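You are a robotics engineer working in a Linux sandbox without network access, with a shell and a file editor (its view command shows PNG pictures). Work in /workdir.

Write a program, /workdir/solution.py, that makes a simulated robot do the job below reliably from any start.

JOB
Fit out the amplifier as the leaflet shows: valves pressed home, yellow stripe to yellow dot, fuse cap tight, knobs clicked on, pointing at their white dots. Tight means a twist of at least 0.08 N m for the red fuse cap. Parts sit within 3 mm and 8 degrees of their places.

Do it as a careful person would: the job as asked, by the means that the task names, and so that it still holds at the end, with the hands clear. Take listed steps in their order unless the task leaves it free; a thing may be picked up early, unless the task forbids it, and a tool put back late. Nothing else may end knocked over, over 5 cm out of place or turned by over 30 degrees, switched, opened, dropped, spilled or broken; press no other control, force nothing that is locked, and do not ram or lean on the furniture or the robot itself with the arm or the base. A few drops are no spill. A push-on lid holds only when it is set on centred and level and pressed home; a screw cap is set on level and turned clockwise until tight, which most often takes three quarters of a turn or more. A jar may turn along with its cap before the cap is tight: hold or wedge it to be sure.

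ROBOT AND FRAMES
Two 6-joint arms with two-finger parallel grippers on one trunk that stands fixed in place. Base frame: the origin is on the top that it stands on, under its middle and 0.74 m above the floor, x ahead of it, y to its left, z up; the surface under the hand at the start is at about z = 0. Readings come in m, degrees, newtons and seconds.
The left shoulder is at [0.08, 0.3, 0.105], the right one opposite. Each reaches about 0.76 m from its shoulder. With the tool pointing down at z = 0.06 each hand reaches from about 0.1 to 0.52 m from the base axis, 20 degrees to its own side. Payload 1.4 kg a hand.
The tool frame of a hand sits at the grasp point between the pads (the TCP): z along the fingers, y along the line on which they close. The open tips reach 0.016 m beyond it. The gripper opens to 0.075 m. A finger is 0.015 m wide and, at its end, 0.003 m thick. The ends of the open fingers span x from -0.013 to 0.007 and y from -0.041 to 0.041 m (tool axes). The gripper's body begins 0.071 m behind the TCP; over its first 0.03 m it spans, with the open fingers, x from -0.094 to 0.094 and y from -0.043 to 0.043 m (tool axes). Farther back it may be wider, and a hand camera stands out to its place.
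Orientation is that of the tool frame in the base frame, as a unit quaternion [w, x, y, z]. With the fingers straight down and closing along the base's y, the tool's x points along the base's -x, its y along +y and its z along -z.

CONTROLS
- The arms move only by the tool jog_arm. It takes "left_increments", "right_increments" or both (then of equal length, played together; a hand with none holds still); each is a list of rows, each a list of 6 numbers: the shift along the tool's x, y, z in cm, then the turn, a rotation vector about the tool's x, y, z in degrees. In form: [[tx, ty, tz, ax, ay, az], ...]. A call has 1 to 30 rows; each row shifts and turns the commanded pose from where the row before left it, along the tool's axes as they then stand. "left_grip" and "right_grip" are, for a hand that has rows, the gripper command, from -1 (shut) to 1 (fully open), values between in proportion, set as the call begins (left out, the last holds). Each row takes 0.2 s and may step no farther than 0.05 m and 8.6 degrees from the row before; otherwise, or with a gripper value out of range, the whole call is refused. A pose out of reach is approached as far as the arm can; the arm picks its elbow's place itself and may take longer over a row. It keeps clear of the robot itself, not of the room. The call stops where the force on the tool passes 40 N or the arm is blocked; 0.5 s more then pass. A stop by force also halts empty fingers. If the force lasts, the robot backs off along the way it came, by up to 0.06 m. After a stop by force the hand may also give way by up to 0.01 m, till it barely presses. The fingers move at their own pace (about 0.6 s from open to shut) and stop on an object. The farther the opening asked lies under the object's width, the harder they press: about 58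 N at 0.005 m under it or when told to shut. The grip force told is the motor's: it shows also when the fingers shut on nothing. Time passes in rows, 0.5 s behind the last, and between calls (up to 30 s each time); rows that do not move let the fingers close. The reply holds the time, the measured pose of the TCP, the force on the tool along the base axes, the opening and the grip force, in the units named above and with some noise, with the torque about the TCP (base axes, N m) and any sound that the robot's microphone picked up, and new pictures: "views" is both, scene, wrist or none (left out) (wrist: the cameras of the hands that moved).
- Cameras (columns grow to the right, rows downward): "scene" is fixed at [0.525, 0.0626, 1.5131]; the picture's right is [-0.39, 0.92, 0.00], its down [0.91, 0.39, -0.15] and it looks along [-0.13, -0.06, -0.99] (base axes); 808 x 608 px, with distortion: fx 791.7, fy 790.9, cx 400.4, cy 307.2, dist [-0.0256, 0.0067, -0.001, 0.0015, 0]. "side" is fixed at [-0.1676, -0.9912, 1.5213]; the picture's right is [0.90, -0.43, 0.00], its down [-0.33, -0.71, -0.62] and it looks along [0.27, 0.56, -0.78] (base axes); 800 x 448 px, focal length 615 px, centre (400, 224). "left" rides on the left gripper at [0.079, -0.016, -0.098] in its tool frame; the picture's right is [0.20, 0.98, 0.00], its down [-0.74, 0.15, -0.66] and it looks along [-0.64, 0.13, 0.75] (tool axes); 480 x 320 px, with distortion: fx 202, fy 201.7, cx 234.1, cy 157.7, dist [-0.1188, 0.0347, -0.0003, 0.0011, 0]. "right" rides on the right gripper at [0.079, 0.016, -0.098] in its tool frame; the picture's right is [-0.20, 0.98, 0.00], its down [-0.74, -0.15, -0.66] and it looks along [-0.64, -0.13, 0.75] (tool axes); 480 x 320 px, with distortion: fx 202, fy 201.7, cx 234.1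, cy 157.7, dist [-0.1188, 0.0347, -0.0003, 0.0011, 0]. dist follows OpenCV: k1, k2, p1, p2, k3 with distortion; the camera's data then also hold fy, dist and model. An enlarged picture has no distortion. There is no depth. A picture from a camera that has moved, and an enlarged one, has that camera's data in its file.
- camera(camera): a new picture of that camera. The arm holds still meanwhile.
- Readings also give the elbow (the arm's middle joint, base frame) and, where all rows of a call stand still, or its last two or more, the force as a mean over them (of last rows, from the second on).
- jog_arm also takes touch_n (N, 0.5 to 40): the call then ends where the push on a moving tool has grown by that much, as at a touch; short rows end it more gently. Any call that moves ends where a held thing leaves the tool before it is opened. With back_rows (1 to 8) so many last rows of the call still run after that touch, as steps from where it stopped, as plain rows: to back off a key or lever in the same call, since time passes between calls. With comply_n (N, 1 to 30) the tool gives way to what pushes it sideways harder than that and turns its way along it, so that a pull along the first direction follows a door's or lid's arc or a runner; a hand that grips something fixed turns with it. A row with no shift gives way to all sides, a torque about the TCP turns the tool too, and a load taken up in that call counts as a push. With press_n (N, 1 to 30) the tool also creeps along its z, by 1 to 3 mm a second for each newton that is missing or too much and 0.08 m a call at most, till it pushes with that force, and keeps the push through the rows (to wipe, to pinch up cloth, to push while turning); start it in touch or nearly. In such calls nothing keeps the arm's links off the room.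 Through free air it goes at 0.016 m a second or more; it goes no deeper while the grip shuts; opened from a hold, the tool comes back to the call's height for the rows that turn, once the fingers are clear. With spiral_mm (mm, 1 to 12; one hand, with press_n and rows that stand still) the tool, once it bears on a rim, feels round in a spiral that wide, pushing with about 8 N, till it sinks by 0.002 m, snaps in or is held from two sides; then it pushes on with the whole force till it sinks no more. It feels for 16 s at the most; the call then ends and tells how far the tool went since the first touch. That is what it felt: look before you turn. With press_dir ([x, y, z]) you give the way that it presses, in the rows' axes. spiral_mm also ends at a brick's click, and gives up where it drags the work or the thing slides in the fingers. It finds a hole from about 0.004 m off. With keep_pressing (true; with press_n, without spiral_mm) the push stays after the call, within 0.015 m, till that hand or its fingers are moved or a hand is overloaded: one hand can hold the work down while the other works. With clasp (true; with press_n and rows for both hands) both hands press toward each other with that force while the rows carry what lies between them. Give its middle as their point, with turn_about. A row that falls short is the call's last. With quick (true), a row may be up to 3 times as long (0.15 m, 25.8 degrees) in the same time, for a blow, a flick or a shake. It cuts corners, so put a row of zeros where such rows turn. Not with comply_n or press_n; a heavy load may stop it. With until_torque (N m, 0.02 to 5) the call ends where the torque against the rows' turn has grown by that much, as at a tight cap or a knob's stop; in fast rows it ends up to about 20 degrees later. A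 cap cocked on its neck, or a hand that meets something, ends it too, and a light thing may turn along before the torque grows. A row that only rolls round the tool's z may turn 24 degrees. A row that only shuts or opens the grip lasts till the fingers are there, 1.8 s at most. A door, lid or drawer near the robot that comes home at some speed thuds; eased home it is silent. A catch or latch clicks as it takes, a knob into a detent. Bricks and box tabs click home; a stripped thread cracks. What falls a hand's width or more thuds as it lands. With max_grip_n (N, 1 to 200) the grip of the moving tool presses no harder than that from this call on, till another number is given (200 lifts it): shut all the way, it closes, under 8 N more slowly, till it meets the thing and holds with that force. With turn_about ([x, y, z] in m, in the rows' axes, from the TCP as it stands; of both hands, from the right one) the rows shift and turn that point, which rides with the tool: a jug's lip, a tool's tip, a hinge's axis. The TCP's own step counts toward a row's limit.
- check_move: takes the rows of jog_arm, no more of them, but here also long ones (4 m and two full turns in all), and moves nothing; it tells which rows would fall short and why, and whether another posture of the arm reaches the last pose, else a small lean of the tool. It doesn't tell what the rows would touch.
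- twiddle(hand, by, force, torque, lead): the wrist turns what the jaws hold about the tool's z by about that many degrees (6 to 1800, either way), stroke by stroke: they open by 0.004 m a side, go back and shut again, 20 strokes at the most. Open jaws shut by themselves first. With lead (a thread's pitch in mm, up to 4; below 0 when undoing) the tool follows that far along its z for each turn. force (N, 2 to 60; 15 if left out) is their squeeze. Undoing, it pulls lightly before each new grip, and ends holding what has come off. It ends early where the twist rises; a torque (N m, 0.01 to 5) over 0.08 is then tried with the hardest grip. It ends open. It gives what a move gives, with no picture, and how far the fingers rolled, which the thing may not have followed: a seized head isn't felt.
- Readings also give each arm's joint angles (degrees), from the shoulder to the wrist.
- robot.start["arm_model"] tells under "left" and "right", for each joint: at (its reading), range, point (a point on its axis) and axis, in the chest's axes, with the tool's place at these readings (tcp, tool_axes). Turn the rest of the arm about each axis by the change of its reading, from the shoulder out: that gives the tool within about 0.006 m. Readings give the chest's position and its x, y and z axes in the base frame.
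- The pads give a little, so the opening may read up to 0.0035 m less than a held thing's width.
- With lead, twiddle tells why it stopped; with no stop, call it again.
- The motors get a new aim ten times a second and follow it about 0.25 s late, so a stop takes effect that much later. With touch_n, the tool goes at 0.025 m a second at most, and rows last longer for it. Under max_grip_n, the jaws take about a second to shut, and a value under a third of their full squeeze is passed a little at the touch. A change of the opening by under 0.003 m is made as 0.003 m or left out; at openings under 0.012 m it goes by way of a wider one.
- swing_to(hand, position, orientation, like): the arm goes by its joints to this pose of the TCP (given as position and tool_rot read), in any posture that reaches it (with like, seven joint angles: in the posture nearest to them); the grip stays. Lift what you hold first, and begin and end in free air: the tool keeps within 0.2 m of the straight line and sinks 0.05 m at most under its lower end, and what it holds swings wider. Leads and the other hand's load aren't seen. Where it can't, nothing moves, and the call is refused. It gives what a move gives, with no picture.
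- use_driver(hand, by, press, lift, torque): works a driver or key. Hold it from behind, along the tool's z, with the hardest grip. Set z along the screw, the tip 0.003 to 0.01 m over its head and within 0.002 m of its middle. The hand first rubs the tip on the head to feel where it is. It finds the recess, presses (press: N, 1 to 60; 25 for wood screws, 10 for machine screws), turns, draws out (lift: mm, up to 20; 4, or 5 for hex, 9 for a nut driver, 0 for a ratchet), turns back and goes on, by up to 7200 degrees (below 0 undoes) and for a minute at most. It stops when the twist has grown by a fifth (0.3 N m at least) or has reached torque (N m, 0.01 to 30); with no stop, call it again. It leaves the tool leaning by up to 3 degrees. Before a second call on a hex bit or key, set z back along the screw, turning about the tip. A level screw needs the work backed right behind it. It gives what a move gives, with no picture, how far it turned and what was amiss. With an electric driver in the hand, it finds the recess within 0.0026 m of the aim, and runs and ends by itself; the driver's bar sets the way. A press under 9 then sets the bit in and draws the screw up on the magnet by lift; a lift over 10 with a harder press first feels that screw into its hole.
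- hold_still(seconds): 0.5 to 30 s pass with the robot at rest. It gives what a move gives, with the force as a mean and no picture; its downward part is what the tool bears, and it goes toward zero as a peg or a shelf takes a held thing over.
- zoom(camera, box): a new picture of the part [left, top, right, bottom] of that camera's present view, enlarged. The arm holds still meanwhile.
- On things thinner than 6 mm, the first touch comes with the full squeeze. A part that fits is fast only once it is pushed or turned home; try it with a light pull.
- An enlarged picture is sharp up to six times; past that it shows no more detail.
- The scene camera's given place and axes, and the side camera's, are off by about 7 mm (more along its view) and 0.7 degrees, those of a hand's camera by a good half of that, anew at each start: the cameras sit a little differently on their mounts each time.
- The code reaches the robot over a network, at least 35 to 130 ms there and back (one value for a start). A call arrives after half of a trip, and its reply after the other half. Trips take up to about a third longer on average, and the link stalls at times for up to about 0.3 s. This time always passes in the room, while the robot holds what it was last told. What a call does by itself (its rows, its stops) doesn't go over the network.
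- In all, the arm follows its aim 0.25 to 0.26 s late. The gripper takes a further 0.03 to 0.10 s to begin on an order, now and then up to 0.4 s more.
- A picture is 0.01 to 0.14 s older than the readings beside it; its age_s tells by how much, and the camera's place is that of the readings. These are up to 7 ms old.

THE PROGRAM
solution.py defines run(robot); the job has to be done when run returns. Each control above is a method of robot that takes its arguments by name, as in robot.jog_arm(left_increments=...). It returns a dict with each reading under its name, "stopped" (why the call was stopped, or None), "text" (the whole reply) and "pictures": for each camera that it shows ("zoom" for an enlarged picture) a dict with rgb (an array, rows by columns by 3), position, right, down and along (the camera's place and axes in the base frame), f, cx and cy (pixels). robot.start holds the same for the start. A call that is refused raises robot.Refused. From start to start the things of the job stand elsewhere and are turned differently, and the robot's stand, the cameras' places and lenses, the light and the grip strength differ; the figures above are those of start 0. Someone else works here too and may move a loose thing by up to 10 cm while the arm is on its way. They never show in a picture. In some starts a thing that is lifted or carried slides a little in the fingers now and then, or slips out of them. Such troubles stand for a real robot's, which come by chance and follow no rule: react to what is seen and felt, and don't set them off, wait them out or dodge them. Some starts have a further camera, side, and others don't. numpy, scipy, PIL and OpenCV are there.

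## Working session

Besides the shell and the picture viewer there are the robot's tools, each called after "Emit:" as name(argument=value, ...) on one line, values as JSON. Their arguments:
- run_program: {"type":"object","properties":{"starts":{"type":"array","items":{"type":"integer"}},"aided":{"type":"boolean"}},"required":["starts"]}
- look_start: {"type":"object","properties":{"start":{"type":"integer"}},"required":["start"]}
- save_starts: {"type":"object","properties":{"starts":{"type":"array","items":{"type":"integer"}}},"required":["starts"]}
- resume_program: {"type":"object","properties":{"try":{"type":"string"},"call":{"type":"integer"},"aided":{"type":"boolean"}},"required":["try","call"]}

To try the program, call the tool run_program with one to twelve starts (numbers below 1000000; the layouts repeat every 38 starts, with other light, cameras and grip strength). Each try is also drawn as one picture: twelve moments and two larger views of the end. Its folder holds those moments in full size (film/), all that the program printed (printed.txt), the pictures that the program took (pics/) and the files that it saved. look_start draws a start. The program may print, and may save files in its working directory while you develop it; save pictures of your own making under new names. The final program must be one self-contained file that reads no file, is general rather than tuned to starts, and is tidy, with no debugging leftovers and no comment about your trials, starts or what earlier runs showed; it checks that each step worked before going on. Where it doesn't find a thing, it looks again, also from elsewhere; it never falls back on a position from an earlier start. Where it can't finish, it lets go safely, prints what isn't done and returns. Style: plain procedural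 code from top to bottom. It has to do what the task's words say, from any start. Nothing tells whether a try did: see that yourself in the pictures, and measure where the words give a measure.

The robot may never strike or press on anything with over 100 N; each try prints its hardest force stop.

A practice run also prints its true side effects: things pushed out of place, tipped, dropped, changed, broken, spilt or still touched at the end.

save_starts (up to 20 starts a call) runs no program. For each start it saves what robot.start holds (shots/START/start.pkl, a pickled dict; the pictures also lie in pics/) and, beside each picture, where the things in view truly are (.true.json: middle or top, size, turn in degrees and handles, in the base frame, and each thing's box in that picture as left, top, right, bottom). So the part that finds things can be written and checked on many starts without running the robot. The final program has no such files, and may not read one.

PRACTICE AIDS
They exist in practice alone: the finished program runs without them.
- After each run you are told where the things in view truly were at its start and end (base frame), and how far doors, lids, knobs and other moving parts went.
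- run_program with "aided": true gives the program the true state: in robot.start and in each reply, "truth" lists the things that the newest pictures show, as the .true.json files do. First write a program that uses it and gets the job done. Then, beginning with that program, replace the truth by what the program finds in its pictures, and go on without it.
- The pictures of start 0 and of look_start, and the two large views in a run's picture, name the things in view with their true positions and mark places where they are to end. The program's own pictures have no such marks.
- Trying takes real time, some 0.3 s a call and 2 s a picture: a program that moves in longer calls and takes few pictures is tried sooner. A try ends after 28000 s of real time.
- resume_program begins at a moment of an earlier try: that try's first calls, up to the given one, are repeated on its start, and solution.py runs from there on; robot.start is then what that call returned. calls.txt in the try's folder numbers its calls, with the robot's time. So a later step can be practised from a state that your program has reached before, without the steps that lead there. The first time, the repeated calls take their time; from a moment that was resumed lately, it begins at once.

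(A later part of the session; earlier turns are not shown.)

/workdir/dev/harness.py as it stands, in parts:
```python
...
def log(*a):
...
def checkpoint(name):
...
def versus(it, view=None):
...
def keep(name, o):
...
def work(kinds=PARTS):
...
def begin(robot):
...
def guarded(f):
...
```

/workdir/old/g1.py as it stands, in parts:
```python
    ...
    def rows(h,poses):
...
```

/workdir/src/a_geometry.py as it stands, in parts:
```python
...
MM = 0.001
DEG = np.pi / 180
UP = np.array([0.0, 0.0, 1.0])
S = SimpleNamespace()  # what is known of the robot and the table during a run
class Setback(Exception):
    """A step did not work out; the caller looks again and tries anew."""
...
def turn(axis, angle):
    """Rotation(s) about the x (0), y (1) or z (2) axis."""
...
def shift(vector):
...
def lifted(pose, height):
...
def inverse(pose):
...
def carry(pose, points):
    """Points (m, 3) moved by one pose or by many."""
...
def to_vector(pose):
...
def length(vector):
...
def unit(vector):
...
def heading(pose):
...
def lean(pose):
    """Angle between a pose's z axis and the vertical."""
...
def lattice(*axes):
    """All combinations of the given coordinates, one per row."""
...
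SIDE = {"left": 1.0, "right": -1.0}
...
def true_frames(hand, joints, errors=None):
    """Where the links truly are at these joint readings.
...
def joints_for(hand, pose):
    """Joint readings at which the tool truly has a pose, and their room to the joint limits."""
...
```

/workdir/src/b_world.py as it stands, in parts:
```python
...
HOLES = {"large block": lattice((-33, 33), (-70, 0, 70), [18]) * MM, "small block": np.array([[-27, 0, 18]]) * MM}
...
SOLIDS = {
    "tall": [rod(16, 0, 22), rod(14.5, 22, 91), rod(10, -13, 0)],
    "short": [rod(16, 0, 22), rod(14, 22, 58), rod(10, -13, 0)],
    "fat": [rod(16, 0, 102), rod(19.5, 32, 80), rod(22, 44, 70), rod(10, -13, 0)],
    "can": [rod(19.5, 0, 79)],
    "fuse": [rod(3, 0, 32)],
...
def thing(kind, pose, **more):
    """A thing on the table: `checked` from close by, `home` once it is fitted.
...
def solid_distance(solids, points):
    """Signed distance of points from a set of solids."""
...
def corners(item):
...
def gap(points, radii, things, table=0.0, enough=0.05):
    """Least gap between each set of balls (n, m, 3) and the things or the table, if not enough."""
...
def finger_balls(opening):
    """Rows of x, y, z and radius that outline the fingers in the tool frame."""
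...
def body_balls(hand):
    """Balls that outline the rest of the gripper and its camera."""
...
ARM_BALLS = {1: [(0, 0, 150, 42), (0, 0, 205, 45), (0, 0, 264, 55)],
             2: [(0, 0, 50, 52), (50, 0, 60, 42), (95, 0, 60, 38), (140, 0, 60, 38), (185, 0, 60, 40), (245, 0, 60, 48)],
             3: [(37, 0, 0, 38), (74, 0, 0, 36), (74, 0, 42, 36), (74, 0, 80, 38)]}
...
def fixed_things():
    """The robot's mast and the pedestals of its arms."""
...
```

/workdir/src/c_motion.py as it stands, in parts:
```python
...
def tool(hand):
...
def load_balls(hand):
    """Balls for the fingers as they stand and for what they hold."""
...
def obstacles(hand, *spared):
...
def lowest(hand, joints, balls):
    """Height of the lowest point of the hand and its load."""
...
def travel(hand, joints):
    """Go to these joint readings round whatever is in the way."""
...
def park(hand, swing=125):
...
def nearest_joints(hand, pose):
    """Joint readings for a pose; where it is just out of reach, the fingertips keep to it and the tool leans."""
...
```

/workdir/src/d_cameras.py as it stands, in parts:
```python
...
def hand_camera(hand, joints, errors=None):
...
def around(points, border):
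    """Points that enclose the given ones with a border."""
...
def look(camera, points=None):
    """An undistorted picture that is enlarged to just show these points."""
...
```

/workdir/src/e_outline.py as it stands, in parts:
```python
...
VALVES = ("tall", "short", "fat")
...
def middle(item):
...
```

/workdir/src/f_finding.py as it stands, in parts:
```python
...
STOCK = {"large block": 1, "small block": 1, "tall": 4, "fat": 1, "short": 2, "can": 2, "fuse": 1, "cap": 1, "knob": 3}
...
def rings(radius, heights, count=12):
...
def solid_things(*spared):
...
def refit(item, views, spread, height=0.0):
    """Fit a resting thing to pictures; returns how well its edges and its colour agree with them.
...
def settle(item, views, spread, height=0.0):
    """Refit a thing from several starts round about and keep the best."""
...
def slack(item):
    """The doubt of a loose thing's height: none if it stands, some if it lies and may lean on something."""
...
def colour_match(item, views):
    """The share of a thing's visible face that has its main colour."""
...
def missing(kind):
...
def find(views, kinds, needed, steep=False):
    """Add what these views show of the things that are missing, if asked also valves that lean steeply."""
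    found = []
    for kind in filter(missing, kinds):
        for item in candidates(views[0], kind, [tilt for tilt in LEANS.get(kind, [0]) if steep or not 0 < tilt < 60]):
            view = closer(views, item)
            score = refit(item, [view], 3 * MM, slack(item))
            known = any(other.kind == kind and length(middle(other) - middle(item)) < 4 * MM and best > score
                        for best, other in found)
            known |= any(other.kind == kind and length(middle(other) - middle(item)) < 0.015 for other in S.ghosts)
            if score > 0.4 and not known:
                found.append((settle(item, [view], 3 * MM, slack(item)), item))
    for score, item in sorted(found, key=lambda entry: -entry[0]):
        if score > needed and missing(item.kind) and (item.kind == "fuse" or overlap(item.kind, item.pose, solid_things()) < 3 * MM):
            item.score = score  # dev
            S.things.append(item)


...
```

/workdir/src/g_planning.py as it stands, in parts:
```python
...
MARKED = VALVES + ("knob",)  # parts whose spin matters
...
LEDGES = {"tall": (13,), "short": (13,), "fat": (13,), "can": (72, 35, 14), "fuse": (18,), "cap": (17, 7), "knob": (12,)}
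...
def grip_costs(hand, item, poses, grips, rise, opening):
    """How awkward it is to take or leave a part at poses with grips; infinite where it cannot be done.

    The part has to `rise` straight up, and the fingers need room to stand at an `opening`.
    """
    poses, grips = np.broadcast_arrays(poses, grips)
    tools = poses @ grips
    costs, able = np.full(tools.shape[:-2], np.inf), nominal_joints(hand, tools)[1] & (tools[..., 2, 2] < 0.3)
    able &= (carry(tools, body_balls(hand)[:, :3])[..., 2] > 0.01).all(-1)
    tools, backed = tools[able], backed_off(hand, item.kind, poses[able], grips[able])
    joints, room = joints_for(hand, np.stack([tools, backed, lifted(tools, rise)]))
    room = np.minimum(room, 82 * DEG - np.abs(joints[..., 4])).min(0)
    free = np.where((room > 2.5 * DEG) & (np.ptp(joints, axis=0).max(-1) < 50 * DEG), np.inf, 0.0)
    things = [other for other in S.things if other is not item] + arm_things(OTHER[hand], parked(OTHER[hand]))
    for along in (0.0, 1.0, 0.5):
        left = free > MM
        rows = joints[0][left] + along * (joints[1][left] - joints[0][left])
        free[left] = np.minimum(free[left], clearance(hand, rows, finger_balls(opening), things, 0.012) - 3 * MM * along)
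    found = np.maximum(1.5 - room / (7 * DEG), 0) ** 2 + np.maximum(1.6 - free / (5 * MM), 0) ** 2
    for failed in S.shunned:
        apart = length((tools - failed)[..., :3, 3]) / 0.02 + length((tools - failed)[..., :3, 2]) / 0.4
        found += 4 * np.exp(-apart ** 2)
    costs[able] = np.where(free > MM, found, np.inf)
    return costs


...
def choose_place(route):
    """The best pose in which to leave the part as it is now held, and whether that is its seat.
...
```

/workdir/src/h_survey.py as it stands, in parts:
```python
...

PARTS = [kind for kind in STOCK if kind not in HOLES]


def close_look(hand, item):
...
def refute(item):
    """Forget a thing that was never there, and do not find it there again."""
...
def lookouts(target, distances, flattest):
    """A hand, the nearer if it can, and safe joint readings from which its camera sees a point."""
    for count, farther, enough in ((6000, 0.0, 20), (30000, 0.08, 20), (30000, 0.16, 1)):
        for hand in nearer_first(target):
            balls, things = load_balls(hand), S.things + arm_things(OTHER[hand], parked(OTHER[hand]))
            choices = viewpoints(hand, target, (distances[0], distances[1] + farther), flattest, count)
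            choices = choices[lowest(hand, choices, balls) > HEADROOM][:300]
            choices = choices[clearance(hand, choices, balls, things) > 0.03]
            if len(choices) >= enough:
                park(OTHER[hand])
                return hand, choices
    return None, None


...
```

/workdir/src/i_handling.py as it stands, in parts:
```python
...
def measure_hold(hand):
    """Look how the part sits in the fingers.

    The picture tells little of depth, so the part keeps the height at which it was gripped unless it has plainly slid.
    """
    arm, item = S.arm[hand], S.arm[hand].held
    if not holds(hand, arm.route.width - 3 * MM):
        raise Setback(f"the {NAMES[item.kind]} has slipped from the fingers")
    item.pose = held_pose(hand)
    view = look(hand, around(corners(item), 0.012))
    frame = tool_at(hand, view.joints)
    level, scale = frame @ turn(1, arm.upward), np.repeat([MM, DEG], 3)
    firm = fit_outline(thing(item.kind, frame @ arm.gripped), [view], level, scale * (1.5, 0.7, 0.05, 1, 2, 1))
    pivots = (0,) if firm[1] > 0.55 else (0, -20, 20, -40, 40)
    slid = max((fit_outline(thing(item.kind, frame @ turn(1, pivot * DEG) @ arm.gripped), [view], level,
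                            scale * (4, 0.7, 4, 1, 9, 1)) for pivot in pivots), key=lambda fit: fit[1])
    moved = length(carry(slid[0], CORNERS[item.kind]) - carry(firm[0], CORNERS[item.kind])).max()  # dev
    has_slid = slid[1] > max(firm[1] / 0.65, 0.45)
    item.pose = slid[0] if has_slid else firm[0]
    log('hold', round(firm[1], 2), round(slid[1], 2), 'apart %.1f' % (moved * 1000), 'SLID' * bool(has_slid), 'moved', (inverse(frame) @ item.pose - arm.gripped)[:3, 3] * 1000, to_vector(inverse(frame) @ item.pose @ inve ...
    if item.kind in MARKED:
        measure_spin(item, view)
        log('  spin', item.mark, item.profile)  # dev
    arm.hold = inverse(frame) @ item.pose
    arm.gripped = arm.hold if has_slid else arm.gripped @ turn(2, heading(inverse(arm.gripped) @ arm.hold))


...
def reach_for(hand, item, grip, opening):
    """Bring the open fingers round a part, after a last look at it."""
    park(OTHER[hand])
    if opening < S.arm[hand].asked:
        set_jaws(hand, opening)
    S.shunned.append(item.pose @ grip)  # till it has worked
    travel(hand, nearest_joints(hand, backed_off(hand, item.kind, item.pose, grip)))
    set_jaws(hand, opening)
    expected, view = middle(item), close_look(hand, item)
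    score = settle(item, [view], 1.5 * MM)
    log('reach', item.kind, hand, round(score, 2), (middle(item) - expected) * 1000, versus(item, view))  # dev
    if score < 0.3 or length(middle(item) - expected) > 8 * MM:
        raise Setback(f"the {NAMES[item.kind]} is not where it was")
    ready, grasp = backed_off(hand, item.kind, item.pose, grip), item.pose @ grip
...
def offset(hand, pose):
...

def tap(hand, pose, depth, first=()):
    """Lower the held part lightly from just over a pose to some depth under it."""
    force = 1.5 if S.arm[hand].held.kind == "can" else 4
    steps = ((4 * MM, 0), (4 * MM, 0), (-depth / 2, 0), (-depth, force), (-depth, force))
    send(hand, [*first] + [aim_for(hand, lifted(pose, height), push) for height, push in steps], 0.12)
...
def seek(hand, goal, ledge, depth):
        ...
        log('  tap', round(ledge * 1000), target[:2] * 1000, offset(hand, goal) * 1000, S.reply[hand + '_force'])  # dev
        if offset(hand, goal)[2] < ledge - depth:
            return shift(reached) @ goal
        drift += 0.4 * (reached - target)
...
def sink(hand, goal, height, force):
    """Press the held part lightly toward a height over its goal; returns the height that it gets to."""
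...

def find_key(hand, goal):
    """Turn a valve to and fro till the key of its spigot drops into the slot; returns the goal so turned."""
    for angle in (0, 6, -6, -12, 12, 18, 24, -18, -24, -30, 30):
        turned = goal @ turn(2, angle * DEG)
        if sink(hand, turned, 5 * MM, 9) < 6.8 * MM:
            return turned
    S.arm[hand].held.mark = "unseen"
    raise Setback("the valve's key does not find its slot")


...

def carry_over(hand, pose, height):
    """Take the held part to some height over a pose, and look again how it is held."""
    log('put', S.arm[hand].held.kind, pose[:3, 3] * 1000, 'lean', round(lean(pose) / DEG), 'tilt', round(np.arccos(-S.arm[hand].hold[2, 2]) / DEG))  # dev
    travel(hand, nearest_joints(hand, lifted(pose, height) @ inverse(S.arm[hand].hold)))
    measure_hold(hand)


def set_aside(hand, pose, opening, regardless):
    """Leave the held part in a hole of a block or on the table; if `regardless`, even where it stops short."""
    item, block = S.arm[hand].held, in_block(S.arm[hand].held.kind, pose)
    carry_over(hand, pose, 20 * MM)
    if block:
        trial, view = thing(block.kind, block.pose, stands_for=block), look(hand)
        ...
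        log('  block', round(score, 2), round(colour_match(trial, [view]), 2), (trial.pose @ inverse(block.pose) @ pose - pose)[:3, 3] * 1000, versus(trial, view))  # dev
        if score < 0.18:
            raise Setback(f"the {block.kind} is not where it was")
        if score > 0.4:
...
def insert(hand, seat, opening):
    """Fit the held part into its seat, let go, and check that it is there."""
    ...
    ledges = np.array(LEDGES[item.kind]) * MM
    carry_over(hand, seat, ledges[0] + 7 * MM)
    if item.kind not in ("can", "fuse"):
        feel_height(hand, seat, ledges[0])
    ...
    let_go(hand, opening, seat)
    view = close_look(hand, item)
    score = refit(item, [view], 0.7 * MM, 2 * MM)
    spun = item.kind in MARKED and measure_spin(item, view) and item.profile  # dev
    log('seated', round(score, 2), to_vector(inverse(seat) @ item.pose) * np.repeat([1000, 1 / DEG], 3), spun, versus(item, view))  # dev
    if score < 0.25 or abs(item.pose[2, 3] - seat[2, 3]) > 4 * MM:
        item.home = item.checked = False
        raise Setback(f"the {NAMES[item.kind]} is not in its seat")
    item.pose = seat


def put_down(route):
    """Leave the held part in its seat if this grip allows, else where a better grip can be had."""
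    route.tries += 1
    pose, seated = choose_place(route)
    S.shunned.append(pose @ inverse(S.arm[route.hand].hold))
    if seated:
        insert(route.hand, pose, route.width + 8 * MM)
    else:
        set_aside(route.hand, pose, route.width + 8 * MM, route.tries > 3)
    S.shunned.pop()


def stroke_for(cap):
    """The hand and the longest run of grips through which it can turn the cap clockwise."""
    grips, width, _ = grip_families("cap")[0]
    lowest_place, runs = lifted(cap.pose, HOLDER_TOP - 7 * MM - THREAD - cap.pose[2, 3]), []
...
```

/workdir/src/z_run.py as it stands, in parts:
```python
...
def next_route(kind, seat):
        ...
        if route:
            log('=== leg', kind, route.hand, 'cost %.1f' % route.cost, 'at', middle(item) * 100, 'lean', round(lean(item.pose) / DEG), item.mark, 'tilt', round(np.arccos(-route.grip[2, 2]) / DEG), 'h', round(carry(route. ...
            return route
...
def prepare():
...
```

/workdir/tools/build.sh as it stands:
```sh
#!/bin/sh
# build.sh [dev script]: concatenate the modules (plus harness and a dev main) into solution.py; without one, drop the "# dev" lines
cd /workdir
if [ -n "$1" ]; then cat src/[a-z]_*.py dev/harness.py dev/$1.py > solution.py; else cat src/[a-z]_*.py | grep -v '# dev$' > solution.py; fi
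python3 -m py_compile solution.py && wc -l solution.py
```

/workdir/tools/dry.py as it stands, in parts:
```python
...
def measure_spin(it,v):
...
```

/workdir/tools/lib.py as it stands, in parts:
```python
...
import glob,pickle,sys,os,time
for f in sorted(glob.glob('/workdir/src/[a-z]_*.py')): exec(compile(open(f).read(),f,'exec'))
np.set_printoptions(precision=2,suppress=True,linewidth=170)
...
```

```bash
cd /workdir; export OMP_NUM_THREADS=1 OPENBLAS_NUM_THREADS=1; cat > tools/ed.py <<'E'
import glob
def sub(old,new):
    hits=[f for f in glob.glob('/workdir/src/[a-z]_*.py') if old in open(f).read()]
    assert len(hits)==1 and open(hits[0]).read().count(old)==1,(hits,old[:80])
    s=open(hits[0]).read();open(hits[0],'w').write(s.replace(old,new))
def redef(name,new):
    import re
    for f in glob.glob('/workdir/src/[a-z]_*.py'):
        s=open(f).read();m=re.search(r'^def %s\(.*?(?=^\S|\Z)'%name,s,re.S|re.M) if ('def %s('%name) in s else None
        if m:
            m=re.compile(r'^def %s\(.*?\n(?=\n\n\S|\Z)'%name,re.S|re.M).search(s)
            open(f,'w').write(s[:m.start()]+(new.strip('\n')+'\n' if new else '')+s[m.end()+(0 if new else 2):]);return
    raise KeyError(name)
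E
mkdir -p old/ctx7 && cp src/*.py old/ctx7/; python3 - <<'E'
exec(open('/workdir/tools/ed.py').read())
# self distance as a separate, soft cost
redef('clearance','''
def arm_balls(hand, joints, balls):
    """The link frames, and centres and radii of balls for the whole arm, first those that ride on the tool."""
    frames = true_frames(hand, joints)
    groups = [(6, np.vstack([balls, body_balls(hand)]))] + [(k, np.array(rows) * MM) for k, rows in ARM_BALLS.items()]
    return (frames, np.concatenate([carry(frames[k], rows[:, :3]) for k, rows in groups], -2),
            np.concatenate([rows[:, 3] for _, rows in groups]))


def own_gap(frames, points, radii):
    """Least gap between an arm and the robot's own body."""
    riding = slice(-sum(map(len, ARM_BALLS.values())))
    upper, fore = ((solid_distance(SOLIDS[kind], carry(inverse(frame), points[..., riding, :])) - radii[riding]).min(-1)
                   for kind, frame in (("upper arm", frames[1]), ("forearm", frames[2])))
    return np.minimum(upper, gap(points, radii, fixed_things(), -1.0, 0.08)) * (fore > 8 * MM)


def clearance(hand, joints, balls, things, enough=0.05):
    """Least gap to the things at each row of joint readings; the robot keeps a wider margin to itself.

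    `balls` is what rides on the tool besides the gripper's body: fingers and load.
    """
    frames, points, radii = arm_balls(hand, joints, balls)
    own = np.interp(own_gap(frames, points, radii) / MM, (0, 8, 45, 70), (-10, 0, 8, 50)) * MM
    return np.minimum(own, gap(points, radii, things, 0.0, enough))
''')
sub('''    for failed in S.shunned:
''','''    for rows in joints[:2, free > MM]:
        found[free > MM] += 3 * np.clip((0.05 - own_gap(*arm_balls(hand, rows, finger_balls(opening)))) / 0.03, 0, 1)
    for failed in S.shunned:
''')
# viewpoints clear of the fingers
redef('viewpoints','''
def viewpoints(hand, target, distances, flattest, count, ahead=8 * DEG):
    """Random joint readings at which the hand's camera has a point at least some angle `ahead` of its axis."""
    slant, azimuth, roll, distance, ahead = S.random.uniform(
        (0, -np.pi, -np.pi, distances[0], ahead), (flattest, np.pi, np.pi, distances[1], ahead / 2 + 18 * DEG), (count, 5)).T
    cameras = (shift(target) @ turn(2, azimuth) @ turn(1, np.pi - slant) @ turn(2, roll)
               @ shift(np.multiply.outer(-distance, UP)) @ turn(0, -ahead))
    joints, room = joints_for(hand, cameras @ inverse(S.arm[hand].mount))
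    return joints[(room > 6 * DEG) & (np.abs(joints[:, 4]) < 70 * DEG)]
''')
sub("flattest, count)\n            choices = choices[lowest","flattest, count, 20 * DEG)\n            choices = choices[lowest")
redef('inspect','''
def inspect(item, height=0.0):
    """Look at a part from side after side till its kind, pose and mark are known; forget it if it is not there.

    Returns how well the pictures agree with it.  A doubt of its `height` may be given.
    """
    hand, choices = lookouts(middle(item), (0.2, 0.32), (65 if item.kind in VALVES else 45) * DEG)
    item.checked = True
    if not hand:
        return 0.0
    band = carry(item.pose, rings(SOLIDS[item.kind][0][2] / MM + 2, [11 if item.kind in VALVES else 17], 24))
    rays = unit(hand_camera(hand, choices)[:, None, :3, 3] - band)
    steps = band[:, None] + rays[:, :, None] * np.geomspace(3 * MM, 0.12, 12)[:, None]
    shown = np.maximum((rays * unit(band - band.mean(0))).sum(-1), 0) ** 0.5
    shown *= gap(steps, 0.0, solid_things(item), 0.0, 0.0) > -MM
    seen, views, tipped = np.zeros(len(band)), [], lean(item.pose) > 10 * DEG
    while len(views) < 4:
        weights = np.r_[1 + 20 * (item.mark == "rough"), np.ones(len(band) - 1)]  # the stripe should be at the first
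        best = (np.maximum(shown - seen, 0) @ weights - 0.7 * length(choices - S.arm[hand].aim)).argmax()
        seen = np.maximum(seen, shown[best])
        travel(hand, choices[best])
        views.append(look(hand, around(corners(item), 0.02)))
        kinds = VALVES if item.kind in VALVES and not tipped and not item.home else [item.kind]
        trials = [thing(kind, item.pose, stands_for=item) for kind in kinds]
        scores = [refit(trial, views, 2 * MM, height + slack(item) * (len(views) > 1)) for trial in trials]
        item.kind, item.pose = kinds[np.argmax(scores)], trials[np.argmax(scores)].pose
        score = max(scores) if max(scores) > 0.6 else settle(item, views, 2.5 * MM, height + slack(item))
        before = item.pose
        found = item.kind in MARKED and any([measure_spin(item, view) for view in views])
        steps = -round(heading(inverse(before) @ item.pose) / (15 * DEG))
        shown, seen = np.roll(shown, steps, 1), np.roll(seen, steps)
        to_see = shown[:, 0].max() > 0.6 > seen[0] if item.mark == "rough" else (shown - seen).max() > 0.5
        if len(views) > (tipped or score < 0.5) and (item.kind not in MARKED or item.mark == "exact" or not to_see
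                                                     or score < BELIEF[item.kind]):
            break
    if not found and (item.mark == "unseen" or seen[0] > 0.6):
        hidden = ndimage.gaussian_filter1d(seen, 3, mode="wrap").argmin()
        item.pose, item.mark = item.pose @ turn(2, hidden * 15 * DEG), "unseen"
    log('inspect', item.kind, len(views), [round(v, 2) for v in scores], round(score, 2), item.mark, getattr(item, 'profile', 0), versus(item, views[-1]))  # dev
    if score < BELIEF[item.kind]:
        refute(item)
    return score
''')
sub('''PARTS = [kind for kind in STOCK if kind not in HOLES]
''','''PARTS = [kind for kind in STOCK if kind not in HOLES]
BELIEF = dict.fromkeys(PARTS, 0.3) | {"can": 0.45}  # the least score of a part that is truly there
''')
sub("        if score > needed and missing(item.kind)",'''        score -= 0.15 * (item.kind == "can")  # any dark spot looks a little like one
        if score > needed and missing(item.kind)''')
# last look
sub("    score = settle(item, [view], 1.5 * MM)\n","    score = refit(item, [view], 1 * MM, slack(item))\n    score = score if score > 0.55 else settle(item, [view], 1.5 * MM, slack(item))\n")
# hold: other things may hide the part
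sub("scale * (1.5, 0.7, 0.05, 1, 2, 1))","scale * (1.5, 0.7, 0.05, 1, 2, 1), others)")
sub("scale * (4, 0.7, 4, 1, 9, 1)) for","scale * (4, 0.7, 4, 1, 9, 1), others) for")
sub("    level, scale = frame @ turn(1, arm.upward), np.repeat([MM, DEG], 3)\n","    level, scale, others = frame @ turn(1, arm.upward), np.repeat([MM, DEG], 3), solid_things(item)\n")
# half-way in
sub('''def tap(hand, pose, depth, first=()):
    """Lower the held part lightly from just over a pose to some depth under it."""
    force = 1.5 if S.arm[hand].held.kind == "can" else 4
''','''def light_force(hand):
    return 1.5 if S.arm[hand].held.kind == "can" else 4


def tap(hand, pose, depth, first=()):
    """Lower the held part lightly from just over a pose to some depth under it."""
    force = light_force(hand)
''')
sub('''        if offset(hand, goal)[2] < ledge - depth:
            return''','''        if ledge - depth <= offset(hand, goal)[2] < ledge - depth / 2:  # half way in, held back by friction
            sink(hand, shift(reached) @ goal, ledge - depth - MM, 2 * light_force(hand))
        if offset(hand, goal)[2] < ledge - depth:
            return''')
redef('find_key','''
def find_key(hand, goal):
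    """Turn a valve to and fro till the key of its spigot drops into the slot; returns the goal in the slot's middle."""
    for angle in (0, 6, -6, -12, 12, 18, 24, -18, -24, -30, 30):
        if sink(hand, goal @ turn(2, angle * DEG), 5 * MM, 9) < 6.8 * MM:
            return goal @ turn(2, (angle + 3 * np.sign(angle)) * DEG)
    S.arm[hand].held.mark = "unseen"
    raise Setback("the valve's key does not find its slot")
''')
redef('carry_over','''
def carry_over(hand, pose, height):
    """Take the held part to some height over a pose; returns whether it is then still held as was thought."""
    arm = S.arm[hand]
    log('put', arm.held.kind, pose[:3, 3] * 1000, 'lean', round(lean(pose) / DEG), 'tilt', round(np.arccos(-arm.hold[2, 2]) / DEG))  # dev
    travel(hand, nearest_joints(hand, lifted(pose, height) @ inverse(arm.hold)))
    before = arm.hold
    measure_hold(hand)
    change = to_vector(arm.hold @ inverse(before))
    return length(change[:3]) < 5 * MM and length(change[3:]) < 6 * DEG
''')
sub('''    carry_over(hand, pose, 20 * MM)
''','')
sub('''    carry_over(hand, seat, ledges[0] + 7 * MM)
''','')
sub("        if score < 0.18:\n",'        if score < 0.18 and colour_match(block, [view]) < 0.25:\n')
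sub('''    view = close_look(hand, item)
    score = refit(item, [view], 0.7 * MM, 2 * MM)
    spun = item.kind in MARKED and measure_spin(item, view) and item.profile  # dev
    log('seated', round(score, 2), to_vector(inverse(seat) @ item.pose) * np.repeat([1000, 1 / DEG], 3), spun, versus(item, view))  # dev
    if score < 0.25 or abs(item.pose[2, 3] - seat[2, 3]) > 4 * MM:
''','''    view = close_look(hand, item)
    score = refit(item, [view], 0.7 * MM, 2 * MM)
    if item.kind == "knob":
        measure_spin(item, view)
    error = to_vector(inverse(seat) @ item.pose)
    log('seated', round(score, 2), error * np.repeat([1000, 1 / DEG], 3), item.kind == 'knob' and item.profile, versus(item, view))  # dev
    if score < 0.4 or abs(error[2]) > 3 * MM or abs(error[5]) > 5 * DEG:
        item.pose = seat
        score = inspect(item, 2 * MM)
        error = to_vector(inverse(seat) @ item.pose)
        log('  again', error * np.repeat([1000, 1 / DEG], 3))  # dev
    if score < 0.25 or abs(error[2]) > 4 * MM or (item.kind == "knob" and abs(error[5]) > 6 * DEG):
''')
redef('put_down','''
def put_down(route):
    """Leave the held part in its seat if this grip allows, else where a better grip can be had."""
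    route.tries += 1
    pose, seated = choose_place(route)
    S.shunned.append(pose @ inverse(S.arm[route.hand].hold))
    if not carry_over(route.hand, pose, (LEDGES[route.item.kind][0] + 7 if seated else 20) * MM):
        log('  hold changed')  # dev
        route.tries -= 0.75  # the place is chosen anew
    elif seated:
        insert(route.hand, pose, route.width + 8 * MM)
    else:
        set_aside(route.hand, pose, route.width + 8 * MM, route.tries > 3)
    S.shunned.pop()
''')
E
cat tools/dry.py tools/mock.py
```

```text
# dry run of work() on the kinematic mock with vision stubbed:  dry.py start
import sys
exec(open('/workdir/tools/lib.py').read());exec(open('/workdir/tools/mock.py').read());exec(open('/workdir/tools/surv.py').read())
i=int(sys.argv[1]);d=glob.glob(f'/workdir/runs/024_start{i}/ck_cal.pkl')[0];vars(S).update(pickle.load(open(d,'rb')))
S.things=pickle.load(open(f'/workdir/data/things{i}.pkl','rb'));S.chassis=S.things[0];S.clicked=False;S.shunned=[];S.ghosts=[];S.calls=0;S.truth=None
S.tight=False;S.last_seen=np.zeros(3)
for it in S.things:it.home=it.checked=False;it.mark="unseen";it.true=np.random.uniform(0,7)
os.makedirs('/tmp/dry',exist_ok=True);os.chdir('/tmp/dry');exec(open('/workdir/dev/harness.py').read());checkpoint=lambda n:0
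for a in S.arm.values():a.aim=a.joints;a.refuge=None
m=Mock(S.reply);S.robot=Counted(m);t0=time.time()
fit_outline=lambda it,*a:(it.pose,.9+.01*(it.kind==getattr(it,'stands_for',it).kind));colour_match=lambda *a:1.
def measure_spin(it,v):
    sq=1 if it.kind=='knob' else (it.pose@turn(2,it.true))[:3,0]@unit(v.pose[:3,3]-carry(it.pose@turn(2,it.true),[.016,0,.011]));it.profile=round(sq,2)
    if sq>.28 or (sq>.05 and it.mark=='unseen'):it.pose=it.pose@turn(2,it.true);it.true=0;it.mark='exact' if sq>.28 else 'rough'
    return sq>.05
inspect0=inspect
def inspect(it):
    b=it.pose@turn(2,it.true);inspect0(it);it.true=heading(inverse(it.pose)@b)
shut0=shut
def shut(hand,kind,width):
    try:shut0(hand,kind,width)
    except Setback:S.shunned=[]
    m.w[hand]=S.arm[hand].opening=width
tap0=tap
def tap(hand,pose,depth,first=()):
    tap0(hand,pose,depth,first)
    if sys._getframe(1).f_code.co_name=='feel_height':send(hand,[aim_for(hand,lifted(pose,-.001))])
twist0=twist;tw=[0]
def twist(hand,poses):
    tw[0]+=10*len(poses);return twist0(hand,poses)+[0,.3*(tw[0]>1080)]
guarded(work);print('robot time',round(m.t),'calls',m.n,'cpu',round(time.time()-t0))
# kinematic stand-in for the robot: follows rows exactly, returns a stored picture
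class Mock:
    class Refused(Exception): pass
    def __init__(self,start):
        self.start=start;self.T={h:read_pose(start,h) for h in SIDE};self.w={h:.075 for h in SIDE};self.t=0;self.n=0
    def reply(self):
        r={'stopped':None,'t':self.t,'text':''};self.n+=1
        for h,T in self.T.items():
            r.update({h+'_position':T[:3,3].tolist(),h+'_tool_rot':Rotation.from_matrix(T[:3,:3]).as_quat(scalar_first=True).tolist(),h+'_grip_width':self.w[h],h+'_force':[0,0,0],h+'_torque':[0,0,0],h+'_grasp_force':0,h+'_joint angles':[0]*7})
        return r
    def jog_arm(self,**k):
        for h in SIDE:
            rows=k.get(h+'_increments',[]);assert len(rows)<=30
            for r in rows:
                r=np.array(r);assert length(r[:3])<=5 and length(r[3:])<=8.6,r
                self.T[h]=self.T[h]@from_vector(r*np.repeat([.01,DEG],3));self.t+=.2
            if h+'_grip' in k:self.w[h]=(k[h+'_grip']+1)*.0375
        self.t+=.6;return self.reply()
    def swing_to(self,**k):return self.reply()
    def zoom(self,camera,box):
        assert 0<=box[0]<box[2]<=808 and 0<=box[1]<box[3]<=608,box
        P=S.scene_pose if camera=='scene' else self.T[camera]@S.arm[camera].mount
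        return {'pictures':{'zoom':dict(rgb=np.random.randint(0,255,(320,480,3),np.uint8),f=300,cx=240,cy=160,position=P[:3,3],right=P[:3,0],down=P[:3,1],along=P[:3,2])}}
```

```bash
cd /workdir; export OMP_NUM_THREADS=1 OPENBLAS_NUM_THREADS=1; python3 tools/dry.py 38; tail -3 /tmp/dry/log.txt | cut -c1-200; grep -c "hold changed" /tmp/dry/log.txt; grep SETB /tmp/dry/log.txt | head; cat > dev/prep.py <<'E'
LIMIT = 700
def run(robot):
    begin(robot)
    def go():
        prepare()
        checkpoint('surveyed')
        for hand in SIDE: park(hand)
        v = look('scene', around(lattice((.1, .62), (-.52, .52), [0]), 0)); v.rgb = v.rgb.astype(np.uint8)
        keep('final', (v, S.truth))
    guarded(go)
E
tools/build.sh prep
```

```text
.held.kind, pose[:3, 3] * 1000, 'lean', round(lean(pose) / DEG), 'tilt', round(np.arccos(-arm.hold[2, 2]) / DEG))  # dev
                                                                                           ~~~~~^^^^^^^^^^^^^^^^^^^^^^^^^^^^^^^^^^
ValueError: cannot convert float NaN to integer

robot time 146 calls 47 cpu 6
ValueError: cannot convert float NaN to integer

[74] END t 146.40 cpu 6.26 {'jog_arm': (47, 0), 'zoom': (27, 0)}
0
2288 solution.py
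/workdir/src/i_handling.py:218: RuntimeWarning: invalid value encountered in arccos
  log('put', arm.held.kind, pose[:3, 3] * 1000, 'lean', round(lean(pose) / DEG), 'tilt', round(np.arccos(-arm.hold[2, 2]) / DEG))  # dev
```

```bash
cd /workdir; export OMP_NUM_THREADS=1 OPENBLAS_NUM_THREADS=1; sed -i "s/round(np.arccos(-arm.hold\[2, 2\]) \/ DEG)/round(180 - lean(arm.hold) \/ DEG)/" src/i_handling.py; sed -i "s/round(np.arccos(-route.grip\[2, 2\]) \/ DEG)/round(180 - lean(route.grip) \/ DEG)/" src/z_run.py; python3 tools/dry.py 38; tail -3 /tmp/dry/log.txt | cut -c1-200; grep -c "hold changed" /tmp/dry/log.txt; grep SETB /tmp/dry/log.txt | head; tools/build.sh prep
```

```text
GAVE UP no free path for the left arm
no free path for the left arm
robot time 200 calls 79 cpu 68
[111] SETBACK no free path for the left arm
[111] GAVE UP no free path for the left arm
[112] END t 199.60 cpu 67.68 {'jog_arm': (79, 0), 'zoom': (33, 0)}
0
[111] SETBACK no free path for the left arm
[111] SETBACK no free path for the left arm
[111] SETBACK no free path for the left arm
[111] SETBACK no free path for the left arm
[111] SETBACK no free path for the left arm
2288 solution.py
```

```bash
cd /workdir; export OMP_NUM_THREADS=1 OPENBLAS_NUM_THREADS=1; tail -22 /tmp/dry/log.txt | cut -c1-160; cat > /tmp/d.py <<'E'
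sys_argv=['x','38']
import sys;sys.argv=sys_argv
src=open('/workdir/tools/dry.py').read().replace("guarded(work)","""
travel0=travel
def travel(hand,j):
    try: travel0(hand,j)
    except Setback:
        e=np.array([S.arm[hand].aim,j]);b=load_balls(hand);print(e/DEG,clearance(hand,e,b,obstacles(hand)),own_gap(*arm_balls(hand,e,b)),lowest(hand,e,b));sys.exit()
work()""")
exec(src)
E
python3 /tmp/d.py
```

```text
[86] reach tall left 0.91 [0. 0. 0.] 
[93]   shut at 0.00
[96] hold 0.91 0.91 apart 0.0  moved [0. 0. 0.] [-0.  0. -0.] w 29.0 
[96]   spin exact 0.56
[96] put tall [411.  171.8  66. ] lean 0 tilt 10
[98] hold 0.91 0.91 apart 0.0  moved [ 0.  0. -0.] [ 0. -0.  0.] w 29.0 
[98]   spin exact 0.56
[101]   felt [-0.  0. -1.] [0, 0, 0]
[101]   change [-0.3  0.   0.5] -0.80
[104]   tap 13 [0. 0.] [-3.7  1.5  0.6] [0, 0, 0]
[105]   sink 5 9 [ -8.9   3.5 -15.7] [0, 0, 0] 
[106]   sink -16 20 [-24.2   9.6 -60.1] [0, 0, 0] 
[107]   relaxed [-24.2   9.6 -60.1] [-3.2 -7.9  0. ]
[111] seated 0.91 [0. 0. 0. 0. 0. 0.] False 
[111] === leg tall left cost 5.0 at [43.9 42.2  1.5] lean 89 unseen tilt 56 h 55 open 43 t 194
[111] SETBACK no free path for the left arm
[111] SETBACK no free path for the left arm
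[111] SETBACK no free path for the left arm
[111] SETBACK no free path for the left arm
[111] SETBACK no free path for the left arm
[111] GAVE UP no free path for the left arm
[112] END t 199.60 cpu 67.68 {'jog_arm': (79, 0), 'zoom': (33, 0)}
robot time 1104 calls 624 cpu 74
```

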